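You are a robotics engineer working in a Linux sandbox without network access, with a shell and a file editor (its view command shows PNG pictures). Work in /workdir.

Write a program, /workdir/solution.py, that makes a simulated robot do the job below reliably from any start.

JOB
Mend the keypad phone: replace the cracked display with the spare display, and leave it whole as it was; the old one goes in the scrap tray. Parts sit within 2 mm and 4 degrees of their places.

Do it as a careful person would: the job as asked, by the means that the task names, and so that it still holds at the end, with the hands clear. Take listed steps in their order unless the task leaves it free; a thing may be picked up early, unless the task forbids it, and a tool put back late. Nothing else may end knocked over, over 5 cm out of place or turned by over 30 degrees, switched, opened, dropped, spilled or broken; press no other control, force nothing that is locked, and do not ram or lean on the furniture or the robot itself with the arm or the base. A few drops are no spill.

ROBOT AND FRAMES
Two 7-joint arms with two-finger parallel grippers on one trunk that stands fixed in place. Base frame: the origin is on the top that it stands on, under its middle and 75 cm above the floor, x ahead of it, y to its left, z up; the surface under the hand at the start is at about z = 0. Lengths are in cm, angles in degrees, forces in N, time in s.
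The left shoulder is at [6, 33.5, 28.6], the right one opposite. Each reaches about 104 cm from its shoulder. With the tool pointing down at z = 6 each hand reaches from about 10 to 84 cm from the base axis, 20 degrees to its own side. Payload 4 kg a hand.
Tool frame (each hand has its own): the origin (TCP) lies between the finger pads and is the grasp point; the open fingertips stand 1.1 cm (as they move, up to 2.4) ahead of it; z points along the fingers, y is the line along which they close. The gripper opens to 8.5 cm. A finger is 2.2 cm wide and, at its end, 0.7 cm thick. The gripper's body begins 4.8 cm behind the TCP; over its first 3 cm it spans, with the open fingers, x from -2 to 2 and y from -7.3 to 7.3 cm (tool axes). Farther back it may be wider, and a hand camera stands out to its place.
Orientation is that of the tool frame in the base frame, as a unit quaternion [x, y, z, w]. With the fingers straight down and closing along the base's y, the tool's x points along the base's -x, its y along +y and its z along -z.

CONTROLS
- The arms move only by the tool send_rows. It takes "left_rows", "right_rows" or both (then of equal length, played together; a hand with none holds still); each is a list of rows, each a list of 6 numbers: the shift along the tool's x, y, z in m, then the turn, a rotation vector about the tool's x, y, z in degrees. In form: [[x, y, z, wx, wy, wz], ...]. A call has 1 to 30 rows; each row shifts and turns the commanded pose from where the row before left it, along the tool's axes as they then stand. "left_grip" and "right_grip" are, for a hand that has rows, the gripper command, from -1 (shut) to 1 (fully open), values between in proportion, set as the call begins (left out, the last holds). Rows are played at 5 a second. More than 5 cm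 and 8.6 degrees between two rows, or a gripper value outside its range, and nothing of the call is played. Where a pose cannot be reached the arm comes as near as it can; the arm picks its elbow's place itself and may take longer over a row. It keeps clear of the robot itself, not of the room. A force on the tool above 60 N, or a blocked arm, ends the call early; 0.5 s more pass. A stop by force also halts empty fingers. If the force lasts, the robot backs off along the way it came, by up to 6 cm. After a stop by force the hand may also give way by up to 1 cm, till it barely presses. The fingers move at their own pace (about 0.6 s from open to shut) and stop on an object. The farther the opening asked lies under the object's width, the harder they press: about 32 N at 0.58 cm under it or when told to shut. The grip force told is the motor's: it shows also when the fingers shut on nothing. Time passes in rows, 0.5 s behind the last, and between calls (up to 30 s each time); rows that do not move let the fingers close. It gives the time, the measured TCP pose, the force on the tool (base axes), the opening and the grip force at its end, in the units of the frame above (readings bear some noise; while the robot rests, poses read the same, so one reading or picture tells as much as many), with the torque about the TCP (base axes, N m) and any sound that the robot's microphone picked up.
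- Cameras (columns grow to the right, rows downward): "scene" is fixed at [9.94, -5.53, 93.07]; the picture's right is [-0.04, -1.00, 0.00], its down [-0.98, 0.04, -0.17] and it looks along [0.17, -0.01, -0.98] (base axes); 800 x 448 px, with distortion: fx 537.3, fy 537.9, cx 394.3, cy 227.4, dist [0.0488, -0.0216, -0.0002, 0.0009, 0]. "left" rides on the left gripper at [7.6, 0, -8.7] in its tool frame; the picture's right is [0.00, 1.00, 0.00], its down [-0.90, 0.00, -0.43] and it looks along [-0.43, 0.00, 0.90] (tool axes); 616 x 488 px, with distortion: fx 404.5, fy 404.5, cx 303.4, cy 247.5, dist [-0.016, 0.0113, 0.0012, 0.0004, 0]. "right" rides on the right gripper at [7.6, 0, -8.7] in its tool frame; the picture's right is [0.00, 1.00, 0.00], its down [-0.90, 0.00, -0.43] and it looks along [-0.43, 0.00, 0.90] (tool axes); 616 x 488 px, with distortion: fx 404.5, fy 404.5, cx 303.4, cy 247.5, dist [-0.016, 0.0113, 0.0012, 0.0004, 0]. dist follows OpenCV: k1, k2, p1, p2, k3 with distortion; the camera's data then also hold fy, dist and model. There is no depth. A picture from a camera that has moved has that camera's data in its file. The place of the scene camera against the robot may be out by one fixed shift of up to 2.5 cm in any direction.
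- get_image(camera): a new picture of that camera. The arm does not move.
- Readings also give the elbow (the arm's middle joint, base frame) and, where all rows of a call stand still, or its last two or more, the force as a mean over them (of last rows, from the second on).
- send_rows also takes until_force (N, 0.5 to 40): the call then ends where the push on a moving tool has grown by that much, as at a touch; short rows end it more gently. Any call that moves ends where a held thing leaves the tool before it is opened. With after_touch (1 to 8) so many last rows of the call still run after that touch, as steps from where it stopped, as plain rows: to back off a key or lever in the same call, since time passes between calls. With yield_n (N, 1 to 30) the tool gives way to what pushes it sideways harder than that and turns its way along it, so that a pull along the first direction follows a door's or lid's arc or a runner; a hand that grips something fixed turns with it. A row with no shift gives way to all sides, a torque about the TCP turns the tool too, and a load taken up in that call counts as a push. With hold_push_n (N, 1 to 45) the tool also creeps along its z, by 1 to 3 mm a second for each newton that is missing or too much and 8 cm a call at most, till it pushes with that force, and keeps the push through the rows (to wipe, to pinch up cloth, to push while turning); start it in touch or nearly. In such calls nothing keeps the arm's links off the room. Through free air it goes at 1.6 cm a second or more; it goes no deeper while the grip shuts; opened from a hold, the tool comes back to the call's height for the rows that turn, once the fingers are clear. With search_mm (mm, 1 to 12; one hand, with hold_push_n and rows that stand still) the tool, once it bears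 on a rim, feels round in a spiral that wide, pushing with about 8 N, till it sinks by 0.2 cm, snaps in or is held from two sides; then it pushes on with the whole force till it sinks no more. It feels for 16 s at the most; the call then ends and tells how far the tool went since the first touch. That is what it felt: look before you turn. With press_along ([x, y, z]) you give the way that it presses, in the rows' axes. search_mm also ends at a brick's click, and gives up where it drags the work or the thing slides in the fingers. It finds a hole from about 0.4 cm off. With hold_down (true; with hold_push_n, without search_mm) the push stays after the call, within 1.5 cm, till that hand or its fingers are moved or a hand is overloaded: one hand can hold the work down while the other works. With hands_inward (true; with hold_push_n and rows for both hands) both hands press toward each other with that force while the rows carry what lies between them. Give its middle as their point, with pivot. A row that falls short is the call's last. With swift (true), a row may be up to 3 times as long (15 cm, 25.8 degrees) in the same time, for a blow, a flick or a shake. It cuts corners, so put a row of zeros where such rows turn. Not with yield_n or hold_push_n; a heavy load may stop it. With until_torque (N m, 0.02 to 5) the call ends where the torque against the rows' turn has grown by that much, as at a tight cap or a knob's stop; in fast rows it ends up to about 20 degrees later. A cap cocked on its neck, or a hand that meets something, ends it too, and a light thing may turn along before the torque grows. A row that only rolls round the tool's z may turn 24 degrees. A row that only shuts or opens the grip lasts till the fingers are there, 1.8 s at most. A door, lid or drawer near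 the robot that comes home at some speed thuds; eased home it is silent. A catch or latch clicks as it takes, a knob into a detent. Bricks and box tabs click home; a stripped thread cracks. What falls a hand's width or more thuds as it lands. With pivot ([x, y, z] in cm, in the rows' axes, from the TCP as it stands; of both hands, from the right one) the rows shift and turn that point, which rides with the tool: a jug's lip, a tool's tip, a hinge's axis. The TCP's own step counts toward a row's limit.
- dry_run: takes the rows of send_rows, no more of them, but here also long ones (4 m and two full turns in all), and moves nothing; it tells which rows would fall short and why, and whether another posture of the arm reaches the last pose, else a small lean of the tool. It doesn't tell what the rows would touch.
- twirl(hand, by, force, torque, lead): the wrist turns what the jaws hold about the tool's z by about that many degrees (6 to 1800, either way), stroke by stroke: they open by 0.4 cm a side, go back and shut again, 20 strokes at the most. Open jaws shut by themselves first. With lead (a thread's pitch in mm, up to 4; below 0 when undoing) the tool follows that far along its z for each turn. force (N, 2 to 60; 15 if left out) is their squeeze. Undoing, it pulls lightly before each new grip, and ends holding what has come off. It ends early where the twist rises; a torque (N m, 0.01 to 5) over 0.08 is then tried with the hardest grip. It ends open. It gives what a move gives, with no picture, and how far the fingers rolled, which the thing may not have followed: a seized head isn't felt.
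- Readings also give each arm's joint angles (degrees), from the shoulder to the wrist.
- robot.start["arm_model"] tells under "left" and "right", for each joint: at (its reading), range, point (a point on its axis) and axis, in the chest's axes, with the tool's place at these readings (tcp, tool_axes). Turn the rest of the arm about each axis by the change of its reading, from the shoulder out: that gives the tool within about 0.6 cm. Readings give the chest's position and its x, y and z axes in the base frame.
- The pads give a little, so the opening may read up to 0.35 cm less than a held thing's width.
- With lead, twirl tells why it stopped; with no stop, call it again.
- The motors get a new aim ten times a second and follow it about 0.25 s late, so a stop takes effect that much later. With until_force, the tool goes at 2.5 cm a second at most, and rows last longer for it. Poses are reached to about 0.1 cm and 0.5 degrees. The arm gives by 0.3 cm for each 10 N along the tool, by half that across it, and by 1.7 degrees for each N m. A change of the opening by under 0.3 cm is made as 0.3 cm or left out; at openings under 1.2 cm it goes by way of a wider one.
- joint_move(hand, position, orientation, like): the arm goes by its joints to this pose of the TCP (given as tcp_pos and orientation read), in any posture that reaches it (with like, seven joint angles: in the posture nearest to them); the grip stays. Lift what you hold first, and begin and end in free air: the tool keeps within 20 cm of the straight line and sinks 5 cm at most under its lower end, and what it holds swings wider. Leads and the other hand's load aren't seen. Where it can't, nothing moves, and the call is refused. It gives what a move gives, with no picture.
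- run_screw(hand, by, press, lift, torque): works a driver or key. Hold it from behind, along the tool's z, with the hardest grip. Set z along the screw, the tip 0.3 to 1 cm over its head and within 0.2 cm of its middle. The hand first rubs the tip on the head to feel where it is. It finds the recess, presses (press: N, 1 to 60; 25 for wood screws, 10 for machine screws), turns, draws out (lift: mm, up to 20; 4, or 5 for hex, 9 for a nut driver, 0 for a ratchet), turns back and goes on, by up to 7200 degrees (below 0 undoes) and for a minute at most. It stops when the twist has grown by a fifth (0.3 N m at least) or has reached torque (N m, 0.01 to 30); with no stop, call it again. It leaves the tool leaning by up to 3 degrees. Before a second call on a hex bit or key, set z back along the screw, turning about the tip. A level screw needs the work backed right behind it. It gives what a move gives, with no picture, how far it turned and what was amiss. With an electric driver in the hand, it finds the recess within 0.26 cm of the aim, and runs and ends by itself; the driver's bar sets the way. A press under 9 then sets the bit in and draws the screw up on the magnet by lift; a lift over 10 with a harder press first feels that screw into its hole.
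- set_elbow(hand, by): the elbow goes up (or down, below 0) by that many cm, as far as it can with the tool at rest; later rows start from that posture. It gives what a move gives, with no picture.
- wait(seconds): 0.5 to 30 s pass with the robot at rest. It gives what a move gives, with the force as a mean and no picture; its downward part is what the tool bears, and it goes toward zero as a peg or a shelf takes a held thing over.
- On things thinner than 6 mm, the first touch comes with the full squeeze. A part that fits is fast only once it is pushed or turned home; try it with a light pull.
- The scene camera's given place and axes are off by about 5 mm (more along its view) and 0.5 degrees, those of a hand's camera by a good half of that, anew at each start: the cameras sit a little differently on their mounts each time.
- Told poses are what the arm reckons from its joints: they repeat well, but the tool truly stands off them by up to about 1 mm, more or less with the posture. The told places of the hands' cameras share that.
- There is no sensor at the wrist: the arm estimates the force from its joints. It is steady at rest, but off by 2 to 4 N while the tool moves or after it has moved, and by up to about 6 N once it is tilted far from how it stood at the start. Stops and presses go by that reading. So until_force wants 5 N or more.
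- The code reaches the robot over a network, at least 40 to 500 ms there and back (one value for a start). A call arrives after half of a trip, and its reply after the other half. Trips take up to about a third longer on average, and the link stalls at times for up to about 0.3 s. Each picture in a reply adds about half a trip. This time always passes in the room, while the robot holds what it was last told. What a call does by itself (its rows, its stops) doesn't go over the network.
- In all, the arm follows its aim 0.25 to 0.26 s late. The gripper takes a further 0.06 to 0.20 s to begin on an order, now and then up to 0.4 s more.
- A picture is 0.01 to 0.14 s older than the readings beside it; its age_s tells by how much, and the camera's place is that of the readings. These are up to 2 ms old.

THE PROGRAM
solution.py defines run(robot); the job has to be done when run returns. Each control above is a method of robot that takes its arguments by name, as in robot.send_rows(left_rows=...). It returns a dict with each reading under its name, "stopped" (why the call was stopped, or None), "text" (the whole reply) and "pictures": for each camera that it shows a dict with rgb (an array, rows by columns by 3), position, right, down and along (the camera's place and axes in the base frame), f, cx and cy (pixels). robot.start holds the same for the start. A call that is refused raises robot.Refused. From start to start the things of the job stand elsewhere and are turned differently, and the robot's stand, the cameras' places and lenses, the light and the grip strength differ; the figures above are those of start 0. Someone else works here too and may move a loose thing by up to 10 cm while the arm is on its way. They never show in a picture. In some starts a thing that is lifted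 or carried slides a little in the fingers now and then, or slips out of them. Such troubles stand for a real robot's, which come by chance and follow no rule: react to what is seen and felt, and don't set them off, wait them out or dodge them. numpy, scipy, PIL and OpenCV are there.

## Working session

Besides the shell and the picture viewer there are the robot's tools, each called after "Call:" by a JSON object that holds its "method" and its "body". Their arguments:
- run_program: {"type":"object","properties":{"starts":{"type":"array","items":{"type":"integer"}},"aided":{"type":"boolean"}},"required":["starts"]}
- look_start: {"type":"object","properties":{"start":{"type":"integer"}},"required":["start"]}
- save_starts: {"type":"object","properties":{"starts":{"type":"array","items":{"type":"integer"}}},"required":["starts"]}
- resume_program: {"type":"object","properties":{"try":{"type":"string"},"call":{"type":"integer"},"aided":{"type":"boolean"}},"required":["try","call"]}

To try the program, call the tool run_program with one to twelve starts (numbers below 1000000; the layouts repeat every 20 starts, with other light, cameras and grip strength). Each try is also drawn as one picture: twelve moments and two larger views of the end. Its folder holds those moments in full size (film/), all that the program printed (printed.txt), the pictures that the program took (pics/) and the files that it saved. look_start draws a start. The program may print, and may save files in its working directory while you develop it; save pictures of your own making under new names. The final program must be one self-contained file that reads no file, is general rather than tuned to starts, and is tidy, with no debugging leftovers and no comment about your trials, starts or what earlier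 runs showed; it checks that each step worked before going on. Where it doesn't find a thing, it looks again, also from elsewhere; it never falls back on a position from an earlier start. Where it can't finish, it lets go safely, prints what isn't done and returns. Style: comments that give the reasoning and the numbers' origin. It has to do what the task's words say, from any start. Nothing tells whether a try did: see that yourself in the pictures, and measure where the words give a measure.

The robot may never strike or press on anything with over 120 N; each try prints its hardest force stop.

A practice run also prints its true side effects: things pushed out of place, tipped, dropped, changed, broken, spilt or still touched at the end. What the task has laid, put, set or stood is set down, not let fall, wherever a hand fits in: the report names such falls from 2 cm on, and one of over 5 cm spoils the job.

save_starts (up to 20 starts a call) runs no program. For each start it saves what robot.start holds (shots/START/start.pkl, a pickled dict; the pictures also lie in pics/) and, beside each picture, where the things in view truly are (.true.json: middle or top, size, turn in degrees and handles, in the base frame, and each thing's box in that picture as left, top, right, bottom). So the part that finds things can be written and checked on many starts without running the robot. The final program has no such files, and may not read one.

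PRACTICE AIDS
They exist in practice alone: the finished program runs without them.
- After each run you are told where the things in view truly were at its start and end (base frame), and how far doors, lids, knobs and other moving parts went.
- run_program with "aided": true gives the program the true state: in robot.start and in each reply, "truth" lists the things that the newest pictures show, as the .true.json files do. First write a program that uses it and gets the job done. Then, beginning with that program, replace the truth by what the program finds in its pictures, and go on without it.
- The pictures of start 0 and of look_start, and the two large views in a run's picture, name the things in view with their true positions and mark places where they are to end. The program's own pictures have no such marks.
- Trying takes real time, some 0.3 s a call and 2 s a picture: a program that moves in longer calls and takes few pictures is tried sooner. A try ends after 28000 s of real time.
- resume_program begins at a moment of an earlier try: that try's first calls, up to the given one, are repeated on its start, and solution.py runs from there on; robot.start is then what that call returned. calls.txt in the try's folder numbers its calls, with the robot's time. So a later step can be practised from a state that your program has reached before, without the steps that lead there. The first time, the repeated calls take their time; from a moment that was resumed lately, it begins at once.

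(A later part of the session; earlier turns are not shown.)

Call:
{"method": "run_program", "body": {"starts": [109,101,112,113,114,115,116,117,118,119,120,121], "aided": true}}

```text
start 109: the program ran to its end; ended at 249 s after 189 calls; force stops 0; side effects: none; picture: runs/035_start109/film.png
truly, at the start (base frame, cm): spare display middle [19.7, 5.2, 1.3], turned -86.0 degrees; keypad middle [26.2, -5.0, 2.3], turned -90.0 degrees; display bezel middle [31.3, -5.0, 2.2], turned -90.0 degrees; phone cover middle [28.8, -5.0, 2.2], turned -90.0 degrees; cracked display middle [31.5, -5.0, 2.2], turned -90.0 degrees; scrap top [22.9, -24.6, 0.4], turned -97.0 degrees; leaflet middle [55.3, -13.6, 13.3], turned -93.0 degrees; parts mat middle [24.9, 10.0, 0.6], turned -86.0 degrees; keypad phone middle [28.8, -5.0, 1.5], turned -90.0 degrees; scrap tray middle [22.9, -24.6, 1.1], turned -97.0 degrees
truly, at the end (base frame, cm): spare display middle [31.5, -5.0, 2.2], turned -90.0 degrees; keypad middle [26.3, -5.0, 2.3], turned -90.0 degrees; display bezel middle [31.3, -5.0, 2.2], turned -90.0 degrees; phone cover middle [28.8, -5.0, 2.2], turned -90.0 degrees; cracked display middle [23.0, -24.7, 0.6], turned -127.0 degrees; scrap top [22.9, -24.7, 0.4], turned -97.0 degrees; parts mat middle [24.9, 10.0, 0.6], turned -86.0 degrees; keypad phone middle [28.8, -5.0, 1.5], turned -90.0 degrees; leaflet middle [55.3, -13.6, 13.3], turned -93.0 degrees; scrap tray middle [22.9, -24.7, 1.1], turned -97.0 degrees
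The phone is whole again with the spare display, and the cracked one is in the scrap tray.
END calls 189 pictures 55 t 248.5

start 101: the program ran to its end; ended at 335 s after 259 calls; force stops 0; side effects: none; picture: runs/035_start101/film.png
truly, at the start (base frame, cm): spare display middle [21.8, 12.2, 1.3], turned -85.0 degrees; keypad middle [26.2, -5.0, 2.3], turned -90.0 degrees; display bezel middle [31.3, -5.0, 2.2], turned -90.0 degrees; phone cover middle [28.8, -5.0, 2.2], turned -90.0 degrees; cracked display middle [31.5, -5.0, 2.2], turned -90.0 degrees; scrap top [25.2, -22.2, 0.4], turned -66.0 degrees; leaflet middle [55.9, -4.3, 13.3], turned -85.0 degrees; scrap tray middle [25.2, -22.2, 1.1], turned -66.0 degrees; keypad phone middle [28.8, -5.0, 1.5], turned -90.0 degrees; parts mat middle [26.9, 17.1, 0.6], turned -85.0 degrees
truly, at the end (base frame, cm): spare display middle [31.5, -5.0, 2.2], turned -90.0 degrees; keypad middle [26.3, -5.0, 2.3], turned -90.0 degrees; display bezel middle [31.3, -5.0, 2.2], turned -90.0 degrees; phone cover middle [28.8, -5.0, 2.2], turned -90.0 degrees; cracked display middle [25.3, -22.3, 0.6], turned -126.0 degrees; scrap top [25.2, -22.2, 0.4], turned -66.0 degrees; parts mat middle [26.9, 17.1, 0.6], turned -85.0 degrees; keypad phone middle [28.8, -5.0, 1.5], turned -90.0 degrees; leaflet middle [55.9, -4.3, 13.3], turned -85.0 degrees; scrap tray middle [25.2, -22.2, 1.1], turned -66.0 degrees
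take off the keypad: the keypad slipped out of the fingers
fit the bezel: a finger landed on something beside the bezel
fit the bezel: the bezel needs a new grip
fit the bezel: a finger landed on something beside the bezel
fit the bezel: the bezel needs a new grip
The phone is whole again with the spare display, and the cracked one is in the scrap tray.
END calls 259 pictures 71 t 335.2

start 112: the program ran to its end; ended at 232 s after 192 calls; force stops 0; side effects: none; picture: runs/035_start112/film.png
truly, at the start (base frame, cm): spare display middle [24.3, 8.2, 1.3], turned -78.0 degrees; keypad middle [26.2, -5.0, 2.3], turned -90.0 degrees; display bezel middle [31.3, -5.0, 2.2], turned -90.0 degrees; phone cover middle [28.8, -5.0, 2.2], turned -90.0 degrees; cracked display middle [31.5, -5.0, 2.2], turned -90.0 degrees; scrap top [24.2, -19.3, 0.4], turned -115.0 degrees; leaflet middle [56.2, -7.3, 13.3], turned -87.0 degrees; parts mat middle [28.7, 13.8, 0.6], turned -78.0 degrees; keypad phone middle [28.8, -5.0, 1.5], turned -90.0 degrees; scrap tray middle [24.2, -19.3, 1.1], turned -115.0 degrees; shield can middle [44.5, 47.2, 1.2], turned -90.0 degrees
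truly, at the end (base frame, cm): spare display middle [31.5, -5.0, 2.2], turned -90.0 degrees; keypad middle [26.2, -5.0, 2.3], turned -90.0 degrees; display bezel middle [31.2, -5.0, 2.2], turned -90.0 degrees; phone cover middle [28.8, -5.0, 2.2], turned -90.0 degrees; parts mat middle [28.7, 13.8, 0.6], turned -78.0 degrees; keypad phone middle [28.8, -5.0, 1.5], turned -90.0 degrees; leaflet middle [56.2, -7.3, 13.3], turned -87.0 degrees; scrap tray middle [24.2, -19.3, 1.1], turned -115.0 degrees
The phone is whole again with the spare display, and the cracked one is in the scrap tray.
END calls 192 pictures 55 t 231.7

start 113: the program ran to its end; ended at 275 s after 185 calls; force stops 0; side effects: none; picture: runs/035_start113/film.png
truly, at the start (base frame, cm): spare display middle [15.1, 6.7, 1.3], turned -70.0 degrees; keypad middle [21.2, -5.0, 2.3], turned -90.0 degrees; display bezel middle [26.3, -5.0, 2.2], turned -90.0 degrees; phone cover middle [23.8, -5.0, 2.2], turned -90.0 degrees; cracked display middle [26.5, -5.0, 2.2], turned -90.0 degrees; scrap top [13.5, -17.5, 0.4], turned -80.0 degrees; leaflet middle [52.7, -0.7, 13.3], turned -92.0 degrees; scrap tray middle [13.5, -17.5, 1.1], turned -80.0 degrees
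truly, at the end (base frame, cm): spare display middle [26.6, -5.0, 2.2], turned -90.0 degrees; keypad middle [21.3, -5.0, 2.3], turned -90.0 degrees; display bezel middle [26.3, -5.0, 2.2], turned -90.0 degrees; phone cover middle [23.8, -5.0, 2.2], turned -90.0 degrees; cracked display middle [13.5, -17.5, 0.6], turned -131.0 degrees; scrap top [13.5, -17.6, 0.4], turned -80.0 degrees; parts mat middle [18.7, 12.7, 0.6], turned -70.0 degrees; keypad phone middle [23.8, -5.0, 1.5], turned -90.0 degrees; leaflet middle [52.7, -0.7, 13.3], turned -92.0 degrees; scrap tray middle [13.5, -17.6, 1.1], turned -80.0 degrees
The phone is whole again with the spare display, and the cracked one is in the scrap tray.
END calls 185 pictures 54 t 274.5

start 114: the program ran to its end; ended at 219 s after 179 calls; force stops 0; side effects: none; picture: runs/035_start114/film.png
truly, at the start (base frame, cm): spare display middle [22.2, 7.4, 1.3], turned -97.0 degrees; keypad middle [26.2, -5.0, 2.3], turned -90.0 degrees; display bezel middle [31.3, -5.0, 2.2], turned -90.0 degrees; phone cover middle [28.8, -5.0, 2.2], turned -90.0 degrees; cracked display middle [31.5, -5.0, 2.2], turned -90.0 degrees; scrap top [21.9, -22.9, 0.4], turned -100.0 degrees; leaflet middle [56.2, -8.4, 13.3], turned -91.0 degrees; parts mat middle [28.2, 11.2, 0.6], turned -97.0 degrees; keypad phone middle [28.8, -5.0, 1.5], turned -90.0 degrees; scrap tray middle [21.9, -22.9, 1.1], turned -100.0 degrees
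truly, at the end (base frame, cm): spare display middle [31.5, -5.0, 2.2], turned -90.0 degrees; keypad middle [26.3, -5.0, 2.3], turned -90.0 degrees; display bezel middle [31.3, -5.0, 2.2], turned -90.0 degrees; phone cover middle [28.8, -5.0, 2.2], turned -90.0 degrees; cracked display middle [21.5, -23.3, 0.6], turned -126.0 degrees; scrap top [21.9, -22.9, 0.4], turned -100.0 degrees; parts mat middle [28.2, 11.2, 0.6], turned -97.0 degrees; keypad phone middle [28.8, -5.0, 1.5], turned -90.0 degrees; leaflet middle [56.2, -8.4, 13.3], turned -91.0 degrees; scrap tray middle [21.9, -22.9, 1.1], turned -100.0 degrees
put the cracked display in the scrap tray: the cracked display slipped out of the fingers
The phone is whole again with the spare display, and the cracked one is in the scrap tray.
END calls 179 pictures 53 t 219.0

start 115: the program ran to its end; ended at 287 s after 214 calls; force stops 0; side effects: none; picture: runs/035_start115/film.png
truly, at the start (base frame, cm): spare display middle [25.1, 12.0, 1.3], turned -95.0 degrees; keypad middle [26.2, -5.0, 2.3], turned -90.0 degrees; display bezel middle [31.3, -5.0, 2.2], turned -90.0 degrees; phone cover middle [28.8, -5.0, 2.2], turned -90.0 degrees; cracked display middle [31.5, -5.0, 2.2], turned -90.0 degrees; scrap top [35.6, -27.4, 0.4], turned -114.0 degrees; leaflet middle [57.2, -15.4, 13.3], turned -85.0 degrees; parts mat middle [31.0, 16.0, 0.6], turned -95.0 degrees; scrap tray middle [35.6, -27.4, 1.1], turned -114.0 degrees; keypad phone middle [28.8, -5.0, 1.5], turned -90.0 degrees
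truly, at the end (base frame, cm): spare display middle [31.5, -5.0, 2.2], turned -90.0 degrees; keypad middle [26.2, -5.0, 2.3], turned -90.0 degrees; display bezel middle [31.2, -5.0, 2.2], turned -90.0 degrees; phone cover middle [28.8, -5.0, 2.2], turned -90.0 degrees; cracked display middle [35.8, -27.4, 0.6], turned -121.0 degrees; scrap top [35.6, -27.4, 0.4], turned -114.0 degrees; parts mat middle [31.0, 16.1, 0.6], turned -96.0 degrees; keypad phone middle [28.8, -5.0, 1.5], turned -90.0 degrees; leaflet middle [57.2, -15.4, 13.3], turned -85.0 degrees
fit the spare display: the fingers closed badly on the spare display
The phone is whole again with the spare display, and the cracked one is in the scrap tray.
END calls 214 pictures 62 t 286.7

start 116: the program ran to its end; ended at 253 s after 193 calls; force stops 0; side effects: none; picture: runs/035_start116/film.png
truly, at the start (base frame, cm): spare display middle [28.6, 11.5, 1.3], turned -90.0 degrees; keypad middle [26.2, -5.0, 2.3], turned -90.0 degrees; display bezel middle [31.3, -5.0, 2.2], turned -90.0 degrees; phone cover middle [28.8, -5.0, 2.2], turned -90.0 degrees; cracked display middle [31.5, -5.0, 2.2], turned -90.0 degrees; scrap top [33.6, -24.5, 0.4], turned -101.0 degrees; parts mat middle [34.1, 15.9, 0.6], turned -90.0 degrees; leaflet middle [59.6, -14.0, 13.3], turned -93.0 degrees; keypad phone middle [28.8, -5.0, 1.5], turned -90.0 degrees; scrap tray middle [33.6, -24.5, 1.1], turned -101.0 degrees
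truly, at the end (base frame, cm): spare display middle [31.5, -5.0, 2.2], turned -90.0 degrees; keypad middle [26.3, -5.0, 2.3], turned -90.0 degrees; display bezel middle [31.3, -5.0, 2.2], turned -90.0 degrees; phone cover middle [28.8, -5.0, 2.2], turned -90.0 degrees; cracked display middle [33.8, -24.6, 0.6], turned -122.0 degrees; scrap top [33.6, -24.5, 0.4], turned -101.0 degrees; parts mat middle [34.1, 15.9, 0.6], turned -90.0 degrees; keypad phone middle [28.8, -5.0, 1.5], turned -90.0 degrees; leaflet middle [59.6, -14.0, 13.3], turned -93.0 degrees; scrap tray middle [33.6, -24.5, 1.1], turned -101.0 degrees
The phone is whole again with the spare display, and the cracked one is in the scrap tray.
END calls 193 pictures 55 t 252.7

start 117: the program ran to its end; ended at 311 s after 189 calls; force stops 0; side effects: none; picture: runs/035_start117/film.png
truly, at the start (base frame, cm): spare display middle [27.2, 11.0, 1.3], turned -106.0 degrees; keypad middle [26.2, -5.0, 2.3], turned -90.0 degrees; display bezel middle [31.3, -5.0, 2.2], turned -90.0 degrees; phone cover middle [28.8, -5.0, 2.2], turned -90.0 degrees; cracked display middle [31.5, -5.0, 2.2], turned -90.0 degrees; scrap top [23.2, -27.5, 0.4], turned -69.0 degrees; parts mat middle [33.7, 13.9, 0.6], turned -106.0 degrees; scrap tray middle [23.2, -27.5, 1.1], turned -69.0 degrees; leaflet middle [58.1, -10.1, 13.3], turned -87.0 degrees; keypad phone middle [28.8, -5.0, 1.5], turned -90.0 degrees
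truly, at the end (base frame, cm): spare display middle [31.5, -5.0, 2.2], turned -90.0 degrees; keypad middle [26.3, -5.0, 2.3], turned -90.0 degrees; display bezel middle [31.3, -5.0, 2.2], turned -90.0 degrees; phone cover middle [28.8, -5.0, 2.2], turned -90.0 degrees; cracked display middle [23.3, -27.5, 0.6], turned -127.0 degrees; scrap top [23.2, -27.5, 0.4], turned -69.0 degrees; parts mat middle [33.7, 13.9, 0.6], turned -106.0 degrees; keypad phone middle [28.8, -5.0, 1.5], turned -90.0 degrees; leaflet middle [58.1, -10.1, 13.3], turned -87.0 degrees; scrap tray middle [23.2, -27.5, 1.1], turned -69.0 degrees
The phone is whole again with the spare display, and the cracked one is in the scrap tray.
END calls 189 pictures 55 t 310.7

start 118: the program ran to its end; ended at 235 s after 185 calls; force stops 0; side effects: none; picture: runs/035_start118/film.png
truly, at the start (base frame, cm): spare display middle [21.6, 10.6, 1.3], turned -81.0 degrees; keypad middle [26.2, -5.0, 2.3], turned -90.0 degrees; display bezel middle [31.3, -5.0, 2.2], turned -90.0 degrees; phone cover middle [28.8, -5.0, 2.2], turned -90.0 degrees; cracked display middle [31.5, -5.0, 2.2], turned -90.0 degrees; scrap top [21.8, -25.4, 0.4], turned -72.0 degrees; leaflet middle [57.6, 0.2, 13.3], turned -85.0 degrees; parts mat middle [26.3, 15.9, 0.6], turned -81.0 degrees; keypad phone middle [28.8, -5.0, 1.5], turned -90.0 degrees; scrap tray middle [21.8, -25.4, 1.1], turned -72.0 degrees; shield can middle [44.5, 47.2, 1.2], turned -90.0 degrees
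truly, at the end (base frame, cm): spare display middle [31.5, -5.0, 2.2], turned -90.0 degrees; keypad middle [26.3, -5.0, 2.3], turned -90.0 degrees; display bezel middle [31.3, -5.0, 2.2], turned -90.0 degrees; phone cover middle [28.8, -5.0, 2.2], turned -90.0 degrees; cracked display middle [21.9, -25.5, 0.6], turned -128.0 degrees; scrap top [21.8, -25.4, 0.4], turned -72.0 degrees; parts mat middle [26.3, 15.9, 0.6], turned -81.0 degrees; keypad phone middle [28.8, -5.0, 1.5], turned -90.0 degrees; leaflet middle [57.6, 0.2, 13.3], turned -85.0 degrees
The phone is whole again with the spare display, and the cracked one is in the scrap tray.
END calls 185 pictures 54 t 235.2

start 119: the program ran to its end; ended at 258 s after 207 calls; force stops 0; side effects: none; picture: runs/035_start119/film.png
truly, at the start (base frame, cm): spare display middle [19.6, 8.9, 1.3], turned -123.0 degrees; keypad middle [26.2, -10.0, 2.3], turned -90.0 degrees; display bezel middle [31.3, -10.0, 2.2], turned -90.0 degrees; phone cover middle [28.8, -10.0, 2.2], turned -90.0 degrees; cracked display middle [31.5, -10.0, 2.2], turned -90.0 degrees; scrap top [32.0, -31.3, 0.4], turned -126.0 degrees; leaflet middle [56.4, -1.6, 13.3], turned -90.0 degrees; scrap tray middle [32.0, -31.3, 1.1], turned -126.0 degrees; parts mat middle [26.6, 9.6, 0.6], turned -123.0 degrees
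truly, at the end (base frame, cm): spare display middle [31.5, -10.0, 2.2], turned -90.0 degrees; keypad middle [26.2, -10.0, 2.3], turned -90.0 degrees; display bezel middle [31.3, -10.0, 2.2], turned -90.0 degrees; phone cover middle [28.8, -10.0, 2.2], turned -90.0 degrees; cracked display middle [32.2, -31.5, 0.6], turned -124.0 degrees; scrap top [32.0, -31.3, 0.4], turned -126.0 degrees; parts mat middle [26.6, 9.6, 0.6], turned -123.0 degrees; keypad phone middle [28.8, -10.0, 1.5], turned -90.0 degrees; leaflet middle [56.4, -1.6, 13.3], turned -90.0 degrees; scrap tray middle [32.0, -31.3, 1.1], turned -126.0 degrees; shield can middle [44.5, 42.2, 1.2], turned -90.0 degrees
put the cracked display in the scrap tray: the cracked display slipped out of the fingers
The phone is whole again with the spare display, and the cracked one is in the scrap tray.
END calls 207 pictures 61 t 257.7

start 120: the program ran to its end; ended at 278 s after 184 calls; force stops 0; side effects: none; picture: runs/035_start120/film.png
truly, at the start (base frame, cm): spare display middle [26.5, 11.3, 1.3], turned -86.0 degrees; keypad middle [26.2, -5.0, 2.3], turned -90.0 degrees; display bezel middle [31.3, -5.0, 2.2], turned -90.0 degrees; phone cover middle [28.8, -5.0, 2.2], turned -90.0 degrees; cracked display middle [31.5, -5.0, 2.2], turned -90.0 degrees; scrap top [27.6, -21.6, 0.4], turned -90.0 degrees; leaflet middle [57.3, -4.9, 13.3], turned -97.0 degrees; parts mat middle [31.6, 16.2, 0.6], turned -86.0 degrees; keypad phone middle [28.8, -5.0, 1.5], turned -90.0 degrees; scrap tray middle [27.6, -21.6, 1.1], turned -90.0 degrees
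truly, at the end (base frame, cm): spare display middle [31.5, -5.0, 2.2], turned -90.0 degrees; keypad middle [26.3, -5.0, 2.3], turned -90.0 degrees; display bezel middle [31.3, -5.0, 2.2], turned -90.0 degrees; phone cover middle [28.8, -5.0, 2.2], turned -90.0 degrees; cracked display middle [27.6, -21.6, 0.6], turned -125.0 degrees; scrap top [27.7, -21.6, 0.4], turned -90.0 degrees; parts mat middle [31.6, 16.2, 0.6], turned -86.0 degrees; keypad phone middle [28.8, -5.0, 1.5], turned -90.0 degrees; leaflet middle [57.3, -4.9, 13.3], turned -97.0 degrees; scrap tray middle [27.7, -21.6, 1.1], turned -90.0 degrees
The phone is whole again with the spare display, and the cracked one is in the scrap tray.
END calls 184 pictures 54 t 277.7

start 121: the program ran to its end; ended at 250 s after 187 calls; force stops 0; side effects: none; picture: runs/035_start121/film.png
truly, at the start (base frame, cm): spare display middle [21.8, 12.2, 1.3], turned -85.0 degrees; keypad middle [26.2, -5.0, 2.3], turned -90.0 degrees; display bezel middle [31.3, -5.0, 2.2], turned -90.0 degrees; phone cover middle [28.8, -5.0, 2.2], turned -90.0 degrees; cracked display middle [31.5, -5.0, 2.2], turned -90.0 degrees; scrap top [25.2, -22.2, 0.4], turned -66.0 degrees; leaflet middle [55.9, -4.3, 13.3], turned -85.0 degrees; scrap tray middle [25.2, -22.2, 1.1], turned -66.0 degrees; keypad phone middle [28.8, -5.0, 1.5], turned -90.0 degrees; parts mat middle [26.9, 17.1, 0.6], turned -85.0 degrees
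truly, at the end (base frame, cm): spare display middle [31.5, -5.0, 2.2], turned -90.0 degrees; keypad middle [26.3, -5.0, 2.3], turned -90.0 degrees; display bezel middle [31.3, -5.0, 2.2], turned -90.0 degrees; phone cover middle [28.8, -5.0, 2.2], turned -90.0 degrees; cracked display middle [25.3, -22.2, 0.6], turned -125.0 degrees; scrap top [25.2, -22.2, 0.4], turned -66.0 degrees; parts mat middle [26.9, 17.2, 0.6], turned -85.0 degrees; keypad phone middle [28.8, -5.0, 1.5], turned -90.0 degrees; leaflet middle [55.9, -4.3, 13.3], turned -85.0 degrees; scrap tray middle [25.2, -22.2, 1.1], turned -66.0 degrees
The phone is whole again with the spare display, and the cracked one is in the scrap tray.
END calls 187 pictures 55 t 249.6
```

```bash
cd /workdir; ls; wc -l src/*.py solution.py; cat dev/build.sh; ls runs | tail -20
```

```text
__pycache__
dev
pics
runs
shots
solution.py
src
start0
    71 src/a_head.py
    72 src/b_models.py
   126 src/c_things.py
   256 src/d_view.py
   168 src/e_hand.py
   559 src/f_job.py
  1299 solution.py
  2551 total
#!/bin/bash
cd /workdir
if [ "$1" = final ]; then cat src/[a-z]_*.py | grep -v '#D$' > solution.py; else cat src/[a-z]_*.py dev/dbg.py $1 > solution.py; fi
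python3 -m py_compile solution.py && wc -l solution.py
032_start106
032_start107
032_start108
032_start109
032_start110
032_start111
033_start109
034_start109
035_start101
035_start109
035_start112
035_start113
035_start114
035_start115
035_start116
035_start117
035_start118
035_start119
035_start120
035_start121
```

```bash
cd /workdir; cat runs/035_start101/log.txt | cut -c1-220 | head -220
```

```text
STEP find the phone, the mat and the tray [call 0 t 0]
      mv [ 0.    0.   -4.07  0.    0.    0.  ] err [ 0.07   0.02  -0.04   0.    -0.115  0.   ] [-0.7 -1.  -0.5] 
      mv [ 19.177 -25.056  -3.9     0.012   0.033  40.   ] err [ 0.054 -0.045 -0.01  -0.294 -0.137  0.133] [ 0.1 -0.6 -1. ] 
      mv [ 0.007 -0.015 -3.742  0.     0.    -0.   ] err [ 0.06   0.     0.012  0.     0.    -0.   ] [-0.6 -0.7 -1.4] 
      mv [23.726  1.932  6.158 -0.229 -0.115  0.115] err [ 0.02   0.05   0.07   0.115  0.    -0.115] [-1.  -1.1 -0.8] 
      mv [  4.    -10.01    4.685  -0.034  -0.      0.034] err [ 0.01  -0.06   0.03  -0.     0.115 -0.115] [-0.2 -0.3 -0.3] 
  calibrate [ 0.464 -0.209 -0.384 -0.037  0.001 -0.108] 0.78
      mv [ 0.285 16.553 -0.009  0.    -0.034  0.034] err [-0.018  0.006 -0.06   0.115 -0.115 -0.115] [ 0.7 -0.8  0.7] 
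  calibrate [ 0.464 -0.209 -0.384 -0.037  0.008 -0.112] 0.79
      mv [ -0.283 -16.536   0.028  -0.034   0.034   0.034] err [ 0.03  -0.05   0.05  -0.458  0.     0.   ] [0.7 0.6 1.2] 
    #2 c10 COVER ['0.96/1.00', '0.96/1.00', '0.96/1.00']
      mv [-0.009  0.015 -0.015  0.138 -0.    -0.   ] err [ 0.02   0.     0.04  -0.344  0.     0.   ] [0.6 0.4 1. ] 
    #3 c12 MAT ['0.97/0.90', '0.58/0.89', '0.36/1.00']
      mv [-2.728 17.091 13.019  0.103 -0.    -0.   ] err [-0.068 -0.024  0.05   0.115  0.    -0.   ] [-0.5 -0.7  0.8] 
    #4 c14 MAT ['0.98/0.87', '0.77/0.95', '0.34/0.84']
      mv [ 4.995 -4.957 -0.012 -0.034 -0.     0.   ] err [ 0.018  0.03   0.02  -0.115 -0.344  0.   ] [ 1.3  0.  -0.1] 
    #5 c16 DISPLAY ['0.97/1.00', '0.97/1.00', '0.97/1.00']
      mv [ -2.281 -12.151 -13.009   0.034   0.103  -0.   ] err [ 0.     0.03   0.05   0.115  0.    -0.   ] [-0.8  1.3 -0.6] 
    #6 c18 TRAY ['0.17/0.70', '0.13/0.61', '0.11/0.55']
      mv [ 0.298 16.525 -0.025 -0.034 -0.     0.   ] err [-0.038  0.126  0.09   0.344 -0.115 -0.   ] [ 0.1  1.1 -0.4] 
    #7 c20 TRAY []
      mv [  1.713 -36.572   0.038  -0.103   0.034   0.   ] err [ 0.08  -0.05   0.08  -0.229  0.     0.115] [-0.5  0.2  0.1] 
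    #8 c22 TRAY ['0.98/1.00', '0.45/1.00', '0.37/1.00']
      mv [-3.227 -2.146 12.973  0.069 -0.    -0.034] err [ 0.082 -0.042 -0.02  -0.115  0.     0.   ] [0.8 1.2 0.7] 
    #9 c24 TRAY ['0.98/1.00', '0.45/0.84', '0.26/1.00']
      mv [-1.667 17.124  4.196  0.034  0.    -0.307] err [ 0.024  0.004  0.03   0.229 -0.114  0.307] [1.2 0.6 1.3] 
    #10 c26 COVER ['0.94/1.00', '0.94/1.00', '0.93/1.00']
  located cover [28.854 -4.995  2.558  0.018 -0.002  0.176] TRUE [28.8, -5.0, 2.2] 0 t0
mat [26.941 17.106  0.174  0.     0.     4.931] tray [ 25.289 -22.192   2.056   0.      0.     24.719] spare [21.853 12.194  1.42  -0.401 -0.238  4.827] table -0.030637262671076915
STEP take off the cover [call 26 t 46.9]
      mv [-0.017  0.037  0.022 -0.069  0.034  0.039] err [-0.036 -0.015  0.029  0.     0.     0.176] [1.5 0.4 0.9] 
    #11 c28 COVER ['0.93/1.00', '0.93/1.00', '0.92/1.00']
  located cover [28.867 -4.982  2.562 -0.089  0.053  0.174] TRUE [28.8, -5.0, 2.2] 0 t0
    #11 c28 PHONE ['0.82/0.38', '0.82/0.38', '0.82/0.38']
  on phone [-0.031  0.002  0.02  -0.093  0.022 -0.014] phone [28.897 -4.985  1.902  0.004  0.032  0.188]
  first heights [0.027 0.019 0.022 0.014]
      mv [-0.002  0.017  1.009 -0.    -0.    -0.051] err [ 0.007 -0.078  0.032  0.     0.     0.174] [0.2 1.4 1.5] 
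      mv [-0.002  0.023  1.01  -0.    -0.    -0.052] err [-0.023 -0.038 -0.048  0.    -0.115  0.174] [-1.1  0.1  0.2] 
  at grip 0 0 0.0 [-0.023 -0.038 -0.048  0.    -0.115  0.174] False [-1.1  0.1  0.2]
  gripped 4.99 23.3 [-0.9  0.1  0.7]
    < heard: pop >
      mv [-0.001 -0.    -1.    -0.     0.    -0.   ] err [-0.016 -0.056 -0.074  0.115 -0.08  -0.336] [ 0.5 -0.5 -0.6] 
      mv [-0.012 -0.04  -0.523  0.08  -0.056 -0.235] err [ 0.01   0.03  -0.008 -0.114 -0.     0.229] [-1.1 -0.7 -1. ] 
    #12 c34 COVER ['0.98/0.95', '0.97/0.95', '0.97/0.95']
  hold [-0.029  0.011 -0.021  0.066 -0.037 -0.1  ] 4.99  TRUE [28.8, -5.0, 3.8] 0 t0
      mv [-1.013 27.589 -0.003 -0.018  0.146 -4.642] err [ 0.101  0.014  0.03  -0.31   0.296 -0.127] [-0.5 -0.5 -0.5] 
    #13 c37 COVER ['0.96/0.95', '0.96/0.95', '0.96/0.95']
  hold [-0.019  0.002 -0.043  0.054 -0.167 -0.141] 4.99  TRUE [29.6, 22.5, 3.7] 5 t0
      mv [-0.024  0.005 -0.032  0.08   0.041 -0.002] err [ 0.068 -0.037  0.063  0.285 -0.038 -0.086] [-0.4 -0.2  0.3] 
      mv [-0.026  0.016  1.826 -0.086  0.011  0.026] err [ 0.022  0.029  0.037  0.171 -0.043 -0.086] [-1.2  0.4 -0.1] 
      mv [-0.01  -0.007  1.089 -0.051  0.013  0.026] err [-0.04  -0.037 -0.623 -0.048 -0.282  0.028] [-0.3  0.5  0.7] STOP
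  lowered True [-0.042 -0.037 -0.023 -0.048 -0.282  0.028] [-0.3  0.5  0.7]
      mv [-0.006 -0.    -2.812  0.     0.    -0.   ] err [-0.039 -0.013  0.022  0.005 -0.114 -0.   ] [ 0.7  0.3 -0.4] 
      mv [ 0.027  0.006 -0.004 -0.006  0.149  0.14 ] err [-0.046 -0.005  0.049  0.005 -0.114 -0.14 ] [ 0.5  0.4 -0.6] 
    #14 c44 COVER ['0.87/1.00', '0.85/1.00', '0.85/1.00']
  located cover [29.757 22.496  1.752  0.298 -0.082  4.985] TRUE [29.7, 22.5, 1.4] 5 t0
STEP take off the keypad [call 44 t 67.2]
      mv [-0.032 -0.003 -0.26   0.003 -0.08  -0.098] err [ 0.019  0.012 -0.016  0.     0.    -0.   ] [ 0.1 -0.2 -0.3] 
      mv [  5.957 -27.117  -0.002  -0.      0.115   4.868] err [ 0.004  0.093 -0.048 -0.001  0.344 -0.168] [-0.2  0.  -2.7] 
    #15 c47 KEYPAD ['0.98/1.00', '0.98/1.00', '0.98/1.00']
  located keypad [26.218 -5.002  2.67  -0.154 -0.025  0.008] TRUE [26.2, -5.0, 2.3] 0 t0
    #15 c47 PHONE ['0.94/0.56', '0.94/0.56', '0.94/0.56']
  on phone [ 0.012 -0.005  0.001 -0.156 -0.074 -0.079] phone [28.835 -4.994  1.921  0.003  0.05   0.087]
  first heights [ 0.004 -0.008  0.011 -0.001]
      mv [ 0.003 -0.027  0.968  0.    -0.103  0.218] err [ 0.038 -0.038 -0.051 -0.     0.344  0.123] [-0.2 -0.2 -1.9] 
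      mv [-0.013  0.011  0.775  0.    -0.103 -0.037] err [ 0.068 -0.038 -0.001 -0.115  0.344  0.123] [-0.6 -0.1  0.3] 
  at grip 0 0 0.0 [ 0.068 -0.038 -0.001 -0.115  0.344  0.123] False [-0.6 -0.1  0.3]
  gripped 3.68 22.9 [-0.7 -0.1  1. ]
      mv [ 0.002  0.001 -1.    -0.    -0.     0.   ] err [-0.032 -0.046 -0.081 -0.08   0.241  0.086] [-1.5 -0.9 -1.3] 
      mv [-0.022 -0.032 -0.332 -0.056  0.168  0.06 ] err [-0.02  -0.01  -0.044  0.115 -0.     0.   ] [-1.  -0.2 -1.2] 
    #16 c53 KEYPAD ['0.97/0.91', '0.97/0.91', '0.96/0.91']
  hold [ 0.087 -0.002 -0.023  0.044 -0.278  0.309] 3.68  TRUE [26.3, -5.1, 3.7] 0 t0
>> take off the keypad: the keypad slipped out of the fingers [#16 c55]
STEP take off the keypad [call 55 t 81.7]
      mv [ 0.037 -0.034 -4.436 -0.    -0.     0.   ] err [-0.013  0.039 -0.014 -0.105 -0.234  0.   ] [ 0.9  1.2 -0.8] 
      mv [-1.962 -0.18   0.089 -0.424 -0.39   4.586] err [-0.038 -0.008  0.029  0.229  0.115 -0.115] [-0.5  0.4  0.4] 
    #17 c58 KEYPAD ['0.98/1.00', '0.98/1.00', '0.98/1.00']
      mv [ 2.201 -1.434  3.932 -0.067 -0.038 -6.79 ] err [ 0.078  0.034 -0.008 -0.02   0.343  0.057] [-0.1  0.7  1.4] 
    #18 c60 KEYPAD ['0.98/1.00', '0.98/1.00', '0.98/1.00']
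  located keypad [31.723  9.585  1.714 -0.09  -0.055  6.815] TRUE [31.7, 9.6, 1.4] 7 t0
      mv [-0.025  0.04   1.912  0.006 -0.103 -0.008] err [ 0.018 -0.043  0.063 -0.02   0.343  0.163] [-0.5  0.2 -0.6] 
      mv [-0.007  0.013  0.741  0.006 -0.103 -0.049] err [-0.006 -0.006 -0.017 -0.336 -0.135  0.163] [ 0.   0.5 -0.9] 
  at grip 0 0 0.0 [-0.006 -0.006 -0.017 -0.336 -0.135  0.163] False [ 0.   0.5 -0.9]
  gripped 3.68 20.5 [ 0.4  0.7 -0.9]
      mv [-0.001  0.002 -1.     0.     0.     0.   ] err [ 0.013  0.018  0.048 -0.121 -0.088  0.114] [-0.6 -0.9 -2. ] 
      mv [ 0.008  0.016 -1.301 -0.085 -0.061  0.08 ] err [-0.029 -0.014  0.035  0.     0.     0.   ] [-1.5 -0.4 -0.5] 
    #19 c66 KEYPAD ['0.98/0.91', '0.98/0.91', '0.98/0.91']
  hold [ 0.008 -0.002  0.002  0.095 -0.291  0.017] 3.68  TRUE [31.7, 9.6, 3.6] 7 t0
      mv [-0.476  1.284  0.015  0.315  0.417  1.738] err [ 0.022  0.005  0.035  0.005  0.057 -0.244] [-0.7  0.3 -0.7] 
    #20 c69 KEYPAD ['0.98/0.91', '0.98/0.91', '0.98/0.91']
  hold [ 0.004 -0.002  0.007  0.18  -0.29   0.056] 3.68  TRUE [32.0, 10.9, 3.6] 5 t0
      mv [-0.01   0.001 -0.006  0.083 -0.019  0.113] err [ 0.017 -0.018  0.041 -0.079  0.058 -0.284] [-0.7  0.1 -0.7] 
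      mv [-0.015  0.011  1.833  0.024 -0.017  0.085] err [ 0.032  0.043  0.005  0.039 -0.051  0.06 ] [ 1.7 -0.3 -0.3] 
      mv [-0.015 -0.009  1.098 -0.012  0.015 -0.018] err [-0.036 -0.056 -0.695  0.154 -0.046  0.061] [1.1 0.5 0.5] STOP
  lowered True [-0.039 -0.054 -0.095  0.154 -0.046  0.061] [1.1 0.5 0.5]
      mv [ 0.011 -0.016 -2.679 -0.     0.    -0.   ] err [ 0.038  0.033 -0.061  0.005 -0.115  0.   ] [ 0.1  0.  -0.6] 
      mv [-0.007 -0.023  0.041 -0.335 -0.209 -0.057] err [ 0.025  0.026  0.027  0.01  -0.229 -0.058] [0.2 0.5 0. ] 
    #21 c76 KEYPAD ['0.98/1.00', '0.98/1.00', '0.98/1.00']
  located keypad [32.078 10.874  1.712 -0.086  0.035  4.912] TRUE [32.0, 10.9, 1.4] 5 t0
STEP take off the bezel [call 76 t 105.3]
      mv [  1.879 -15.758  -0.01   -0.      0.069   4.713] err [ 0.06  -0.063  0.087 -0.115 -0.    -0.053] [ 0.   0.9 -0.2] 
    #22 c78 BEZEL ['0.98/1.00', '0.98/1.00', '0.98/1.00']
  located bezel [31.526 -4.99   2.355  0.294  0.114  0.304] TRUE [31.2, -5.0, 2.2] 0 t0
    #22 c78 PHONE ['0.97/1.00', '0.97/1.00', '0.97/1.00']
  on phone [-0.003 -0.003 -0.001  0.244  0.028  0.038] phone [28.832 -4.999  1.916  0.051  0.085  0.266]
  first heights [-0.009  0.01  -0.011  0.007]
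      mv [ 0.006  0.015  1.324  0.034  0.    -0.111] err [ 0.056  0.05  -0.023 -0.229  0.114  0.074] [-1.6 -0.6  0. ] 
      mv [-0.017 -0.016  0.827  0.069 -0.034 -0.022] err [ 0.026 -0.04   0.047 -0.229 -0.001  0.074] [-2.  -0.2  0.4] 
  at grip 0 0 0.0 [ 0.026 -0.04   0.047 -0.229 -0.001  0.074] False [-2.  -0.2  0.4]
  gripped 4.29 23.3 [-2.5 -1.3  0.6]
    < heard: pop >
      mv [-0.     0.001 -1.    -0.    -0.     0.   ] err [-0.022  0.042  0.073 -0.16  -0.     0.052] [ 0.1 -0.7 -1.3] 
      mv [-0.015  0.03  -0.384 -0.112 -0.     0.036] err [-0.     0.02  -0.015  0.115  0.     0.   ] [ 0.  -0.5 -1.4] 
    #23 c84 BEZEL ['0.87/0.77', '0.87/0.77', '0.87/0.77']
  hold [ 0.035 -0.004  0.019 -0.152  0.075 -0.144] 4.29  TRUE [31.3, -5.0, 3.6] 0 t0
      mv [ 2.751  7.965  0.034  0.043 -0.074 -0.181] err [-0.053  0.02  -0.007 -0.077  0.074  0.181] [ 0.8  0.  -1.5] 
    #24 c87 BEZEL ['0.79/0.77', '0.79/0.77', '0.79/0.77']
  hold [ 0.062 -0.007 -0.012 -0.305 -0.486 -0.185] 4.29  TRUE [28.5, 3.0, 3.6] 0 t0
      mv [ 0.024 -0.008 -0.019 -0.131  0.539 -0.095] err [-0.011 -0.008 -0.006  0.075  0.202 -0.236] [ 0.4 -0.6 -1.8] 
      mv [-0.023 -0.012  2.802 -0.023 -0.06   0.071] err [ 0.068  0.063  0.035  0.075  0.316 -0.235] [-0.1  0.5  0.8] 
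      mv [-0.032 -0.024  1.089 -0.022 -0.095  0.071] err [ 0.034 -0.024 -0.566  0.191 -0.257 -0.122] [-0.5 -1.   0. ] STOP
  lowered True [ 0.029 -0.027  0.034  0.191 -0.257 -0.122] [-0.5 -1.   0. ]
      mv [ 0.036  0.068 -4.071 -0.     0.    -0.   ] err [-0.02   0.03  -0.019  0.115  0.001  0.   ] [-1.5 -0.4  0.1] 
      mv [-0.068 -0.073  0.016  0.081 -0.229  0.185] err [ 0.024  0.013 -0.02  -0.001  0.344 -0.185] [-1.6 -0.4  0.2] 
    #25 c94 BEZEL ['0.96/1.00', '0.96/1.00', '0.96/1.00']
  located bezel [28.723  2.953  0.351 -0.247 -0.552  0.319] TRUE [28.4, 3.0, 0.2] 0 t0
STEP put the cracked display in the scrap tray [call 94 t 125.7]
      mv [ 0.024  0.009 -3.797 -0.001  0.241 -0.13 ] err [ 0.03   0.    -0.007  0.    -0.115  0.115] [-0.5  0.2  0.1] 
      mv [  1.79  -25.156  -0.195   0.     -0.309   0.539] err [ 0.099 -0.068  0.009 -0.229  0.458  0.   ] [-1.1  0.5 -2.5] 
    #26 c97 TRAY ['0.98/1.00', '0.48/0.85', '0.35/1.00']
      mv [-0.041  0.028 -0.003  0.069 -0.138 -0.   ] err [ 0.04   0.054  0.009  0.    -0.115  0.458] [-0.6  0.5 -1. ] 
    #27 c99 TRAY ['0.98/1.00', '0.44/0.83', '0.33/1.00']
  area in tray 0.0
      mv [-4.302 17.192  3.844 -0.     0.034 -0.313] err [ 0.084  0.087 -0.005  0.    -0.229  0.405] [-1.2 -0.6  0.5] 
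    #28 c101 DISPLAY ['0.95/1.00', '0.95/1.00', '0.95/1.00']
  located cracked display [31.554 -4.903  2.319  0.144  0.171  0.158] TRUE [31.5, -4.9, 2.2] 0 t0
    #28 c101 PHONE ['0.98/1.00', '0.98/1.00', '0.97/1.00']
  on phone [-0.021  0.021 -0.011  0.088  0.112 -0.036] phone [28.894 -4.933  1.913  0.056  0.059  0.194]
  first heights [-0.01  -0.004 -0.019 -0.013]
      mv [-0.043  0.058  1.388 -0.     0.069 -0.104] err [-0.016  0.013  0.049 -0.114 -0.229  0.272] [-0.9  1.2  0.5] 
      mv [ 0.006 -0.004  0.905  0.034  0.069 -0.082] err [ 0.034 -0.007 -0.011  0.115  0.     0.043] [0.  2.4 1.4] 
  at grip 0 0 0.0 [ 0.034 -0.007 -0.011  0.115  0.     0.043] False [0.  2.4 1.4]
  gripped 3.6 23.3 [-0.9  1.3  4.6]
      mv [ 0.    -0.001 -1.    -0.    -0.     0.   ] err [-0.026  0.005  0.032  0.08   0.     0.03 ] [ 0.   2.1 -1.9] 
      mv [-0.018  0.003 -0.567  0.056  0.     0.021] err [ 0.07  -0.01  -0.03   0.115  0.     0.   ] [-0.4  1.4 -1.5] 
    #29 c107 DISPLAY ['0.96/1.00', '0.96/1.00', '0.96/1.00']
  hold [ 0.044 -0.002 -0.156  0.174  0.029  0.043] 3.6  TRUE [31.5, -4.9, 3.6] 0 t0
      mv [  6.345 -17.222   0.118   0.034   0.072  35.611] err [-0.041  0.101  0.085 -0.035  0.466  0.141] [-0.1  0.3 -1.2] 
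    #30 c109 DISPLAY ['0.96/0.99', '0.96/0.99', '0.96/0.99']
  hold [ 0.047 -0.002 -0.157 -0.011  0.046  0.051] 3.6  TRUE [25.3, -22.1, 3.5] -36 t0
    #30 c109 TRAY ['0.97/0.72', '0.44/0.79', '0.21/0.81']
      mv [-0.043 -0.042  2.373 -0.175 -0.157 -0.045] err [-0.019 -0.008  0.057  0.225  0.339  0.035] [ 0.3 -0.8 -1. ] 
      mv [ 0.005  0.003  1.083 -0.067 -0.102 -0.01 ] err [-0.093 -0.041 -0.563 -0.024 -0.063 -0.109] [ 0.4 -0.2 -0.7] STOP
  lowered True [-0.092 -0.042  0.037 -0.024 -0.063 -0.109] [ 0.4 -0.2 -0.7]
      mv [-0.014  0.005 -7.544  0.    -0.    -0.   ] err [ 0.045  0.029  0.054  0.    -0.    -0.   ] [ 0.1 -0.3 -1.5] 
      mv [ -1.519   1.132  -0.058  -0.      0.116 -35.385] err [ 0.107  0.032  0.059 -0.344  0.    -0.115] [-0.9 -0.2 -0.9] 
    #31 c115 TRAY ['0.98/1.00', '0.47/0.84', '0.30/1.00']
      mv [ 0.046  0.039 -0.018  0.103 -0.     0.034] err [ 0.019 -0.006  0.069 -0.344  0.     0.115] [-0.7 -0.2 -0.8] 
    #32 c117 TRAY ['0.98/1.00', '0.51/0.84', '0.31/1.00']
  area in tray 16.04
STEP fit the spare display [call 117 t 155.7]
      mv [ 5.292 34.349  3.926  0.103  0.004 -4.861] err [ 0.004 -0.013  0.174  0.348 -0.1   -0.103] [0.1 0.5 0.3] 
    #33 c119 DISPLAY ['0.97/1.00', '0.97/1.00', '0.97/1.00']
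  located spare display [21.843 12.199  1.449 -0.128  0.359  5.004] TRUE [21.8, 12.2, 1.3] 5 t0
      mv [ 0.009  0.014  2.163 -0.105  0.03  -0.147] err [ 0.077 -0.042  0.019  0.348 -0.099  0.189] [ 2.2  0.7 -0.2] 
      mv [-0.023  0.014  0.814 -0.105  0.03  -0.057] err [-0.025 -0.031  0.059  0.348 -0.099  0.075] [ 0.8  1.8 -0.8] 
  at grip 0 0 0.0 [-0.025 -0.031  0.059  0.348 -0.099  0.075] False [ 0.8  1.8 -0.8]
  gripped 3.6 23.7 [ 1.9  2.1 -0.9]
      mv [-0.001 -0.002 -1.    -0.    -0.    -0.   ] err [ 0.024 -0.038  0.031  0.01   0.035 -0.177] [ 0.6  1.5 -1.1] 
      mv [ 0.017 -0.029 -1.272  0.007  0.024 -0.124] err [ 0.049  0.015  0.084 -0.005  0.114 -0.   ] [-0.4  0.5 -0.6] 
    #34 c125 DISPLAY ['0.94/0.78', '0.94/0.78', '0.94/0.78']
  hold [ 0.005  0.003  0.173 -2.419  0.214  0.152] 3.6  TRUE [21.8, 12.2, 3.6] 5 t3
      mv [ -8.169 -17.963  -0.099  -2.582  -0.296   5.116] err [-0.004  0.142  0.014  0.07   0.042 -0.302] [-1.1  0.   0.4] 
    #35 c127 DISPLAY ['0.94/0.78', '0.94/0.78', '0.94/0.78']
  hold [ 0.009  0.005  0.171 -2.438  0.184  0.156] 3.6  TRUE [31.6, -4.8, 3.8] 0 t0
    #35 c127 PHONE ['0.91/1.00', '0.91/1.00', '0.91/1.00']
  on phone [ 0.013  0.175  1.642 -0.103 -0.026  0.279] phone [28.887 -4.965  1.904  0.07   0.085  0.222]
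      mv [ 0.013 -0.117  0.944 -0.053  0.045  0.069] err [-0.013  0.046  0.02   0.102 -0.015 -0.28 ] [-1.3  0.   0.9] 
    #36 c129 DISPLAY ['0.94/0.78', '0.94/0.78', '0.94/0.78']
  hold [ 0.012  0.005  0.165 -2.448  0.153  0.134] 3.6  TRUE [31.6, -4.9, 2.8] 0 t0
    #36 c129 PHONE ['0.95/1.00', '0.95/1.00', '0.93/1.00']
  on phone [ 0.011  0.021  0.666 -0.092 -0.017  0.245] phone [28.894 -4.943  1.914  0.049  0.046  0.233]
      mv [ 0.002  0.005  0.078 -0.019 -0.004  0.05 ] err [-0.021  0.032  0.056  0.091 -0.006 -0.246] [-2.1  0.2  0.6] 
      mv [ 0.009 -0.06   1.182 -0.027  0.002  0.074] err [-0.053  0.053 -0.924  0.092 -0.019  0.327] [-0.3  0.4  0.7] STOP
    #37 c132 DISPLAY ['0.94/0.78', '0.94/0.78', '0.94/0.78']
  hold [ 0.016  0.006  0.16  -2.459  0.098  0.116] 3.6  TRUE [31.6, -4.9, 2.5] 0 t0
    #37 c132 PHONE ['0.96/0.90', '0.96/0.90', '0.96/0.90']
  on phone [ 0.047  0.054  0.346 -0.126 -0.018 -0.188] phone [28.903 -4.978  1.886  0.073  0.004  0.074]
  TOUCH spare display 0.061 [0.349 0.341 0.35  0.342] True
      mv [ 0.045 -0.044 -0.356 -0.126  0.027 -0.186] err [ 0.004  0.028 -0.005 -0.103  0.213 -0.267] [-0.2 -0.2 -0.2] 
      mv [-0.    -0.065  1.3    0.031 -0.064  0.08 ] err [ 0.033  0.049 -0.965 -0.218  0.33  -0.378] [0.3 1.2 0.6] STOP
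    #38 c135 DISPLAY ['0.94/0.78', '0.94/0.78', '0.94/0.78']
  hold [ 0.014  0.005  0.163 -2.377  0.123  0.16 ] 3.6  TRUE [31.5, -5.0, 2.5] 0 t0
    #38 c135 PHONE ['0.93/1.00', '0.93/1.00', '0.93/1.00']
  on phone [-0.058  0.038  0.364  0.298  0.24   0.339] phone [28.914 -5.007  1.896  0.075  0.101  0.173]
  TOUCH spare display 0.069 [0.364 0.383 0.345 0.364] True
      mv [-0.05  -0.014 -0.337  0.298 -0.255  0.328] err [-0.049  0.059  0.009  0.046 -0.101  0.237] [-0.1  1.1 -1.4] 
      mv [ 0.018 -0.071  1.296 -0.014  0.03  -0.071] err [-0.001  0.038 -0.943  0.046 -0.215  0.235] [-0.1  0.3  0. ] STOP
    #39 c138 DISPLAY ['0.94/0.78', '0.94/0.78', '0.94/0.78']
  hold [ 0.014  0.005  0.162 -2.437  0.126  0.12 ] 3.6  TRUE [31.6, -5.0, 2.5] 0 t0
    #39 c138 PHONE ['0.98/0.90', '0.98/0.90', '0.98/0.90']
  on phone [ 0.004 -0.011  0.352 -0.11  -0.079 -0.25 ] phone [28.918 -4.996  1.881  0.08  -0.022  0.139]
  TOUCH spare display 0.021 [0.353 0.346 0.359 0.352] True
      mv [-0.008  0.079 -2.115  0.     0.115  0.002] err [-0.    -0.03   0.005  0.114 -0.115 -0.003] [ 0.4 -1.3 -1.7] 
      mv [-0.021  0.092  0.124  2.372  0.147 -0.118] err [ 0.031  0.022 -0.026 -0.229  0.     0.118] [ 0.4  0.6 -0.5] 
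    #40 c142 DISPLAY ['0.97/1.00', '0.97/1.00', '0.18/1.00']
  located spare display [31.565 -5.037  2.303 -0.11   0.126 -0.429] TRUE [31.5, -5.0, 2.2] -1 t0
    #40 c142 PHONE ['0.97/1.00', '0.96/1.00', '0.96/1.00']
  on phone [-0.002 -0.01  -0.014 -0.16   0.009 -0.555] phone [28.886 -5.033  1.902  0.051  0.117  0.125]
  CHECK spare display 0.031 [ 0.002 -0.014  0.01  -0.006]
STEP fit the bezel [call 142 t 186.3]
      mv [ 2.89   7.942  0.017  0.069  0.    -0.465] err [ 0.023 -0.043  0.024  0.001 -0.229 -0.026] [ 1.  -1.5  0.2] 
    #41 c144 BEZEL ['0.88/1.00', '0.88/1.00', '0.88/1.00']
  located bezel [28.716  2.922  0.35  -0.313 -0.288  0.287] TRUE [28.4, 3.0, 0.2] 0 t0
      mv [ 0.004 -0.018  3.394 -0.     0.069  0.039] err [ 0.016  0.038  0.003 -0.114 -0.229 -0.057] [-0.7  0.2  0.5] 
      mv [-0.004 -0.012  0.819  0.034  0.069  0.017] err [-0.004  0.008 -0.257 -0.114 -0.229 -0.057] [-0.4  0.2  1.5] STOP
  at grip 0 0 0.0 [-0.004  0.008 -0.257 -0.114 -0.229 -0.057] True [-0.4  0.2  1.5]
>> fit the bezel: a finger landed on something beside the bezel [#41 c146]
STEP fit the bezel [call 146 t 192.5]
      mv [-0.015  0.008 -3.851 -0.     0.     0.   ] err [-0.01  -0.    -0.009  0.115  0.    -0.   ] [-0.4  0.1 -0.4] 
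```

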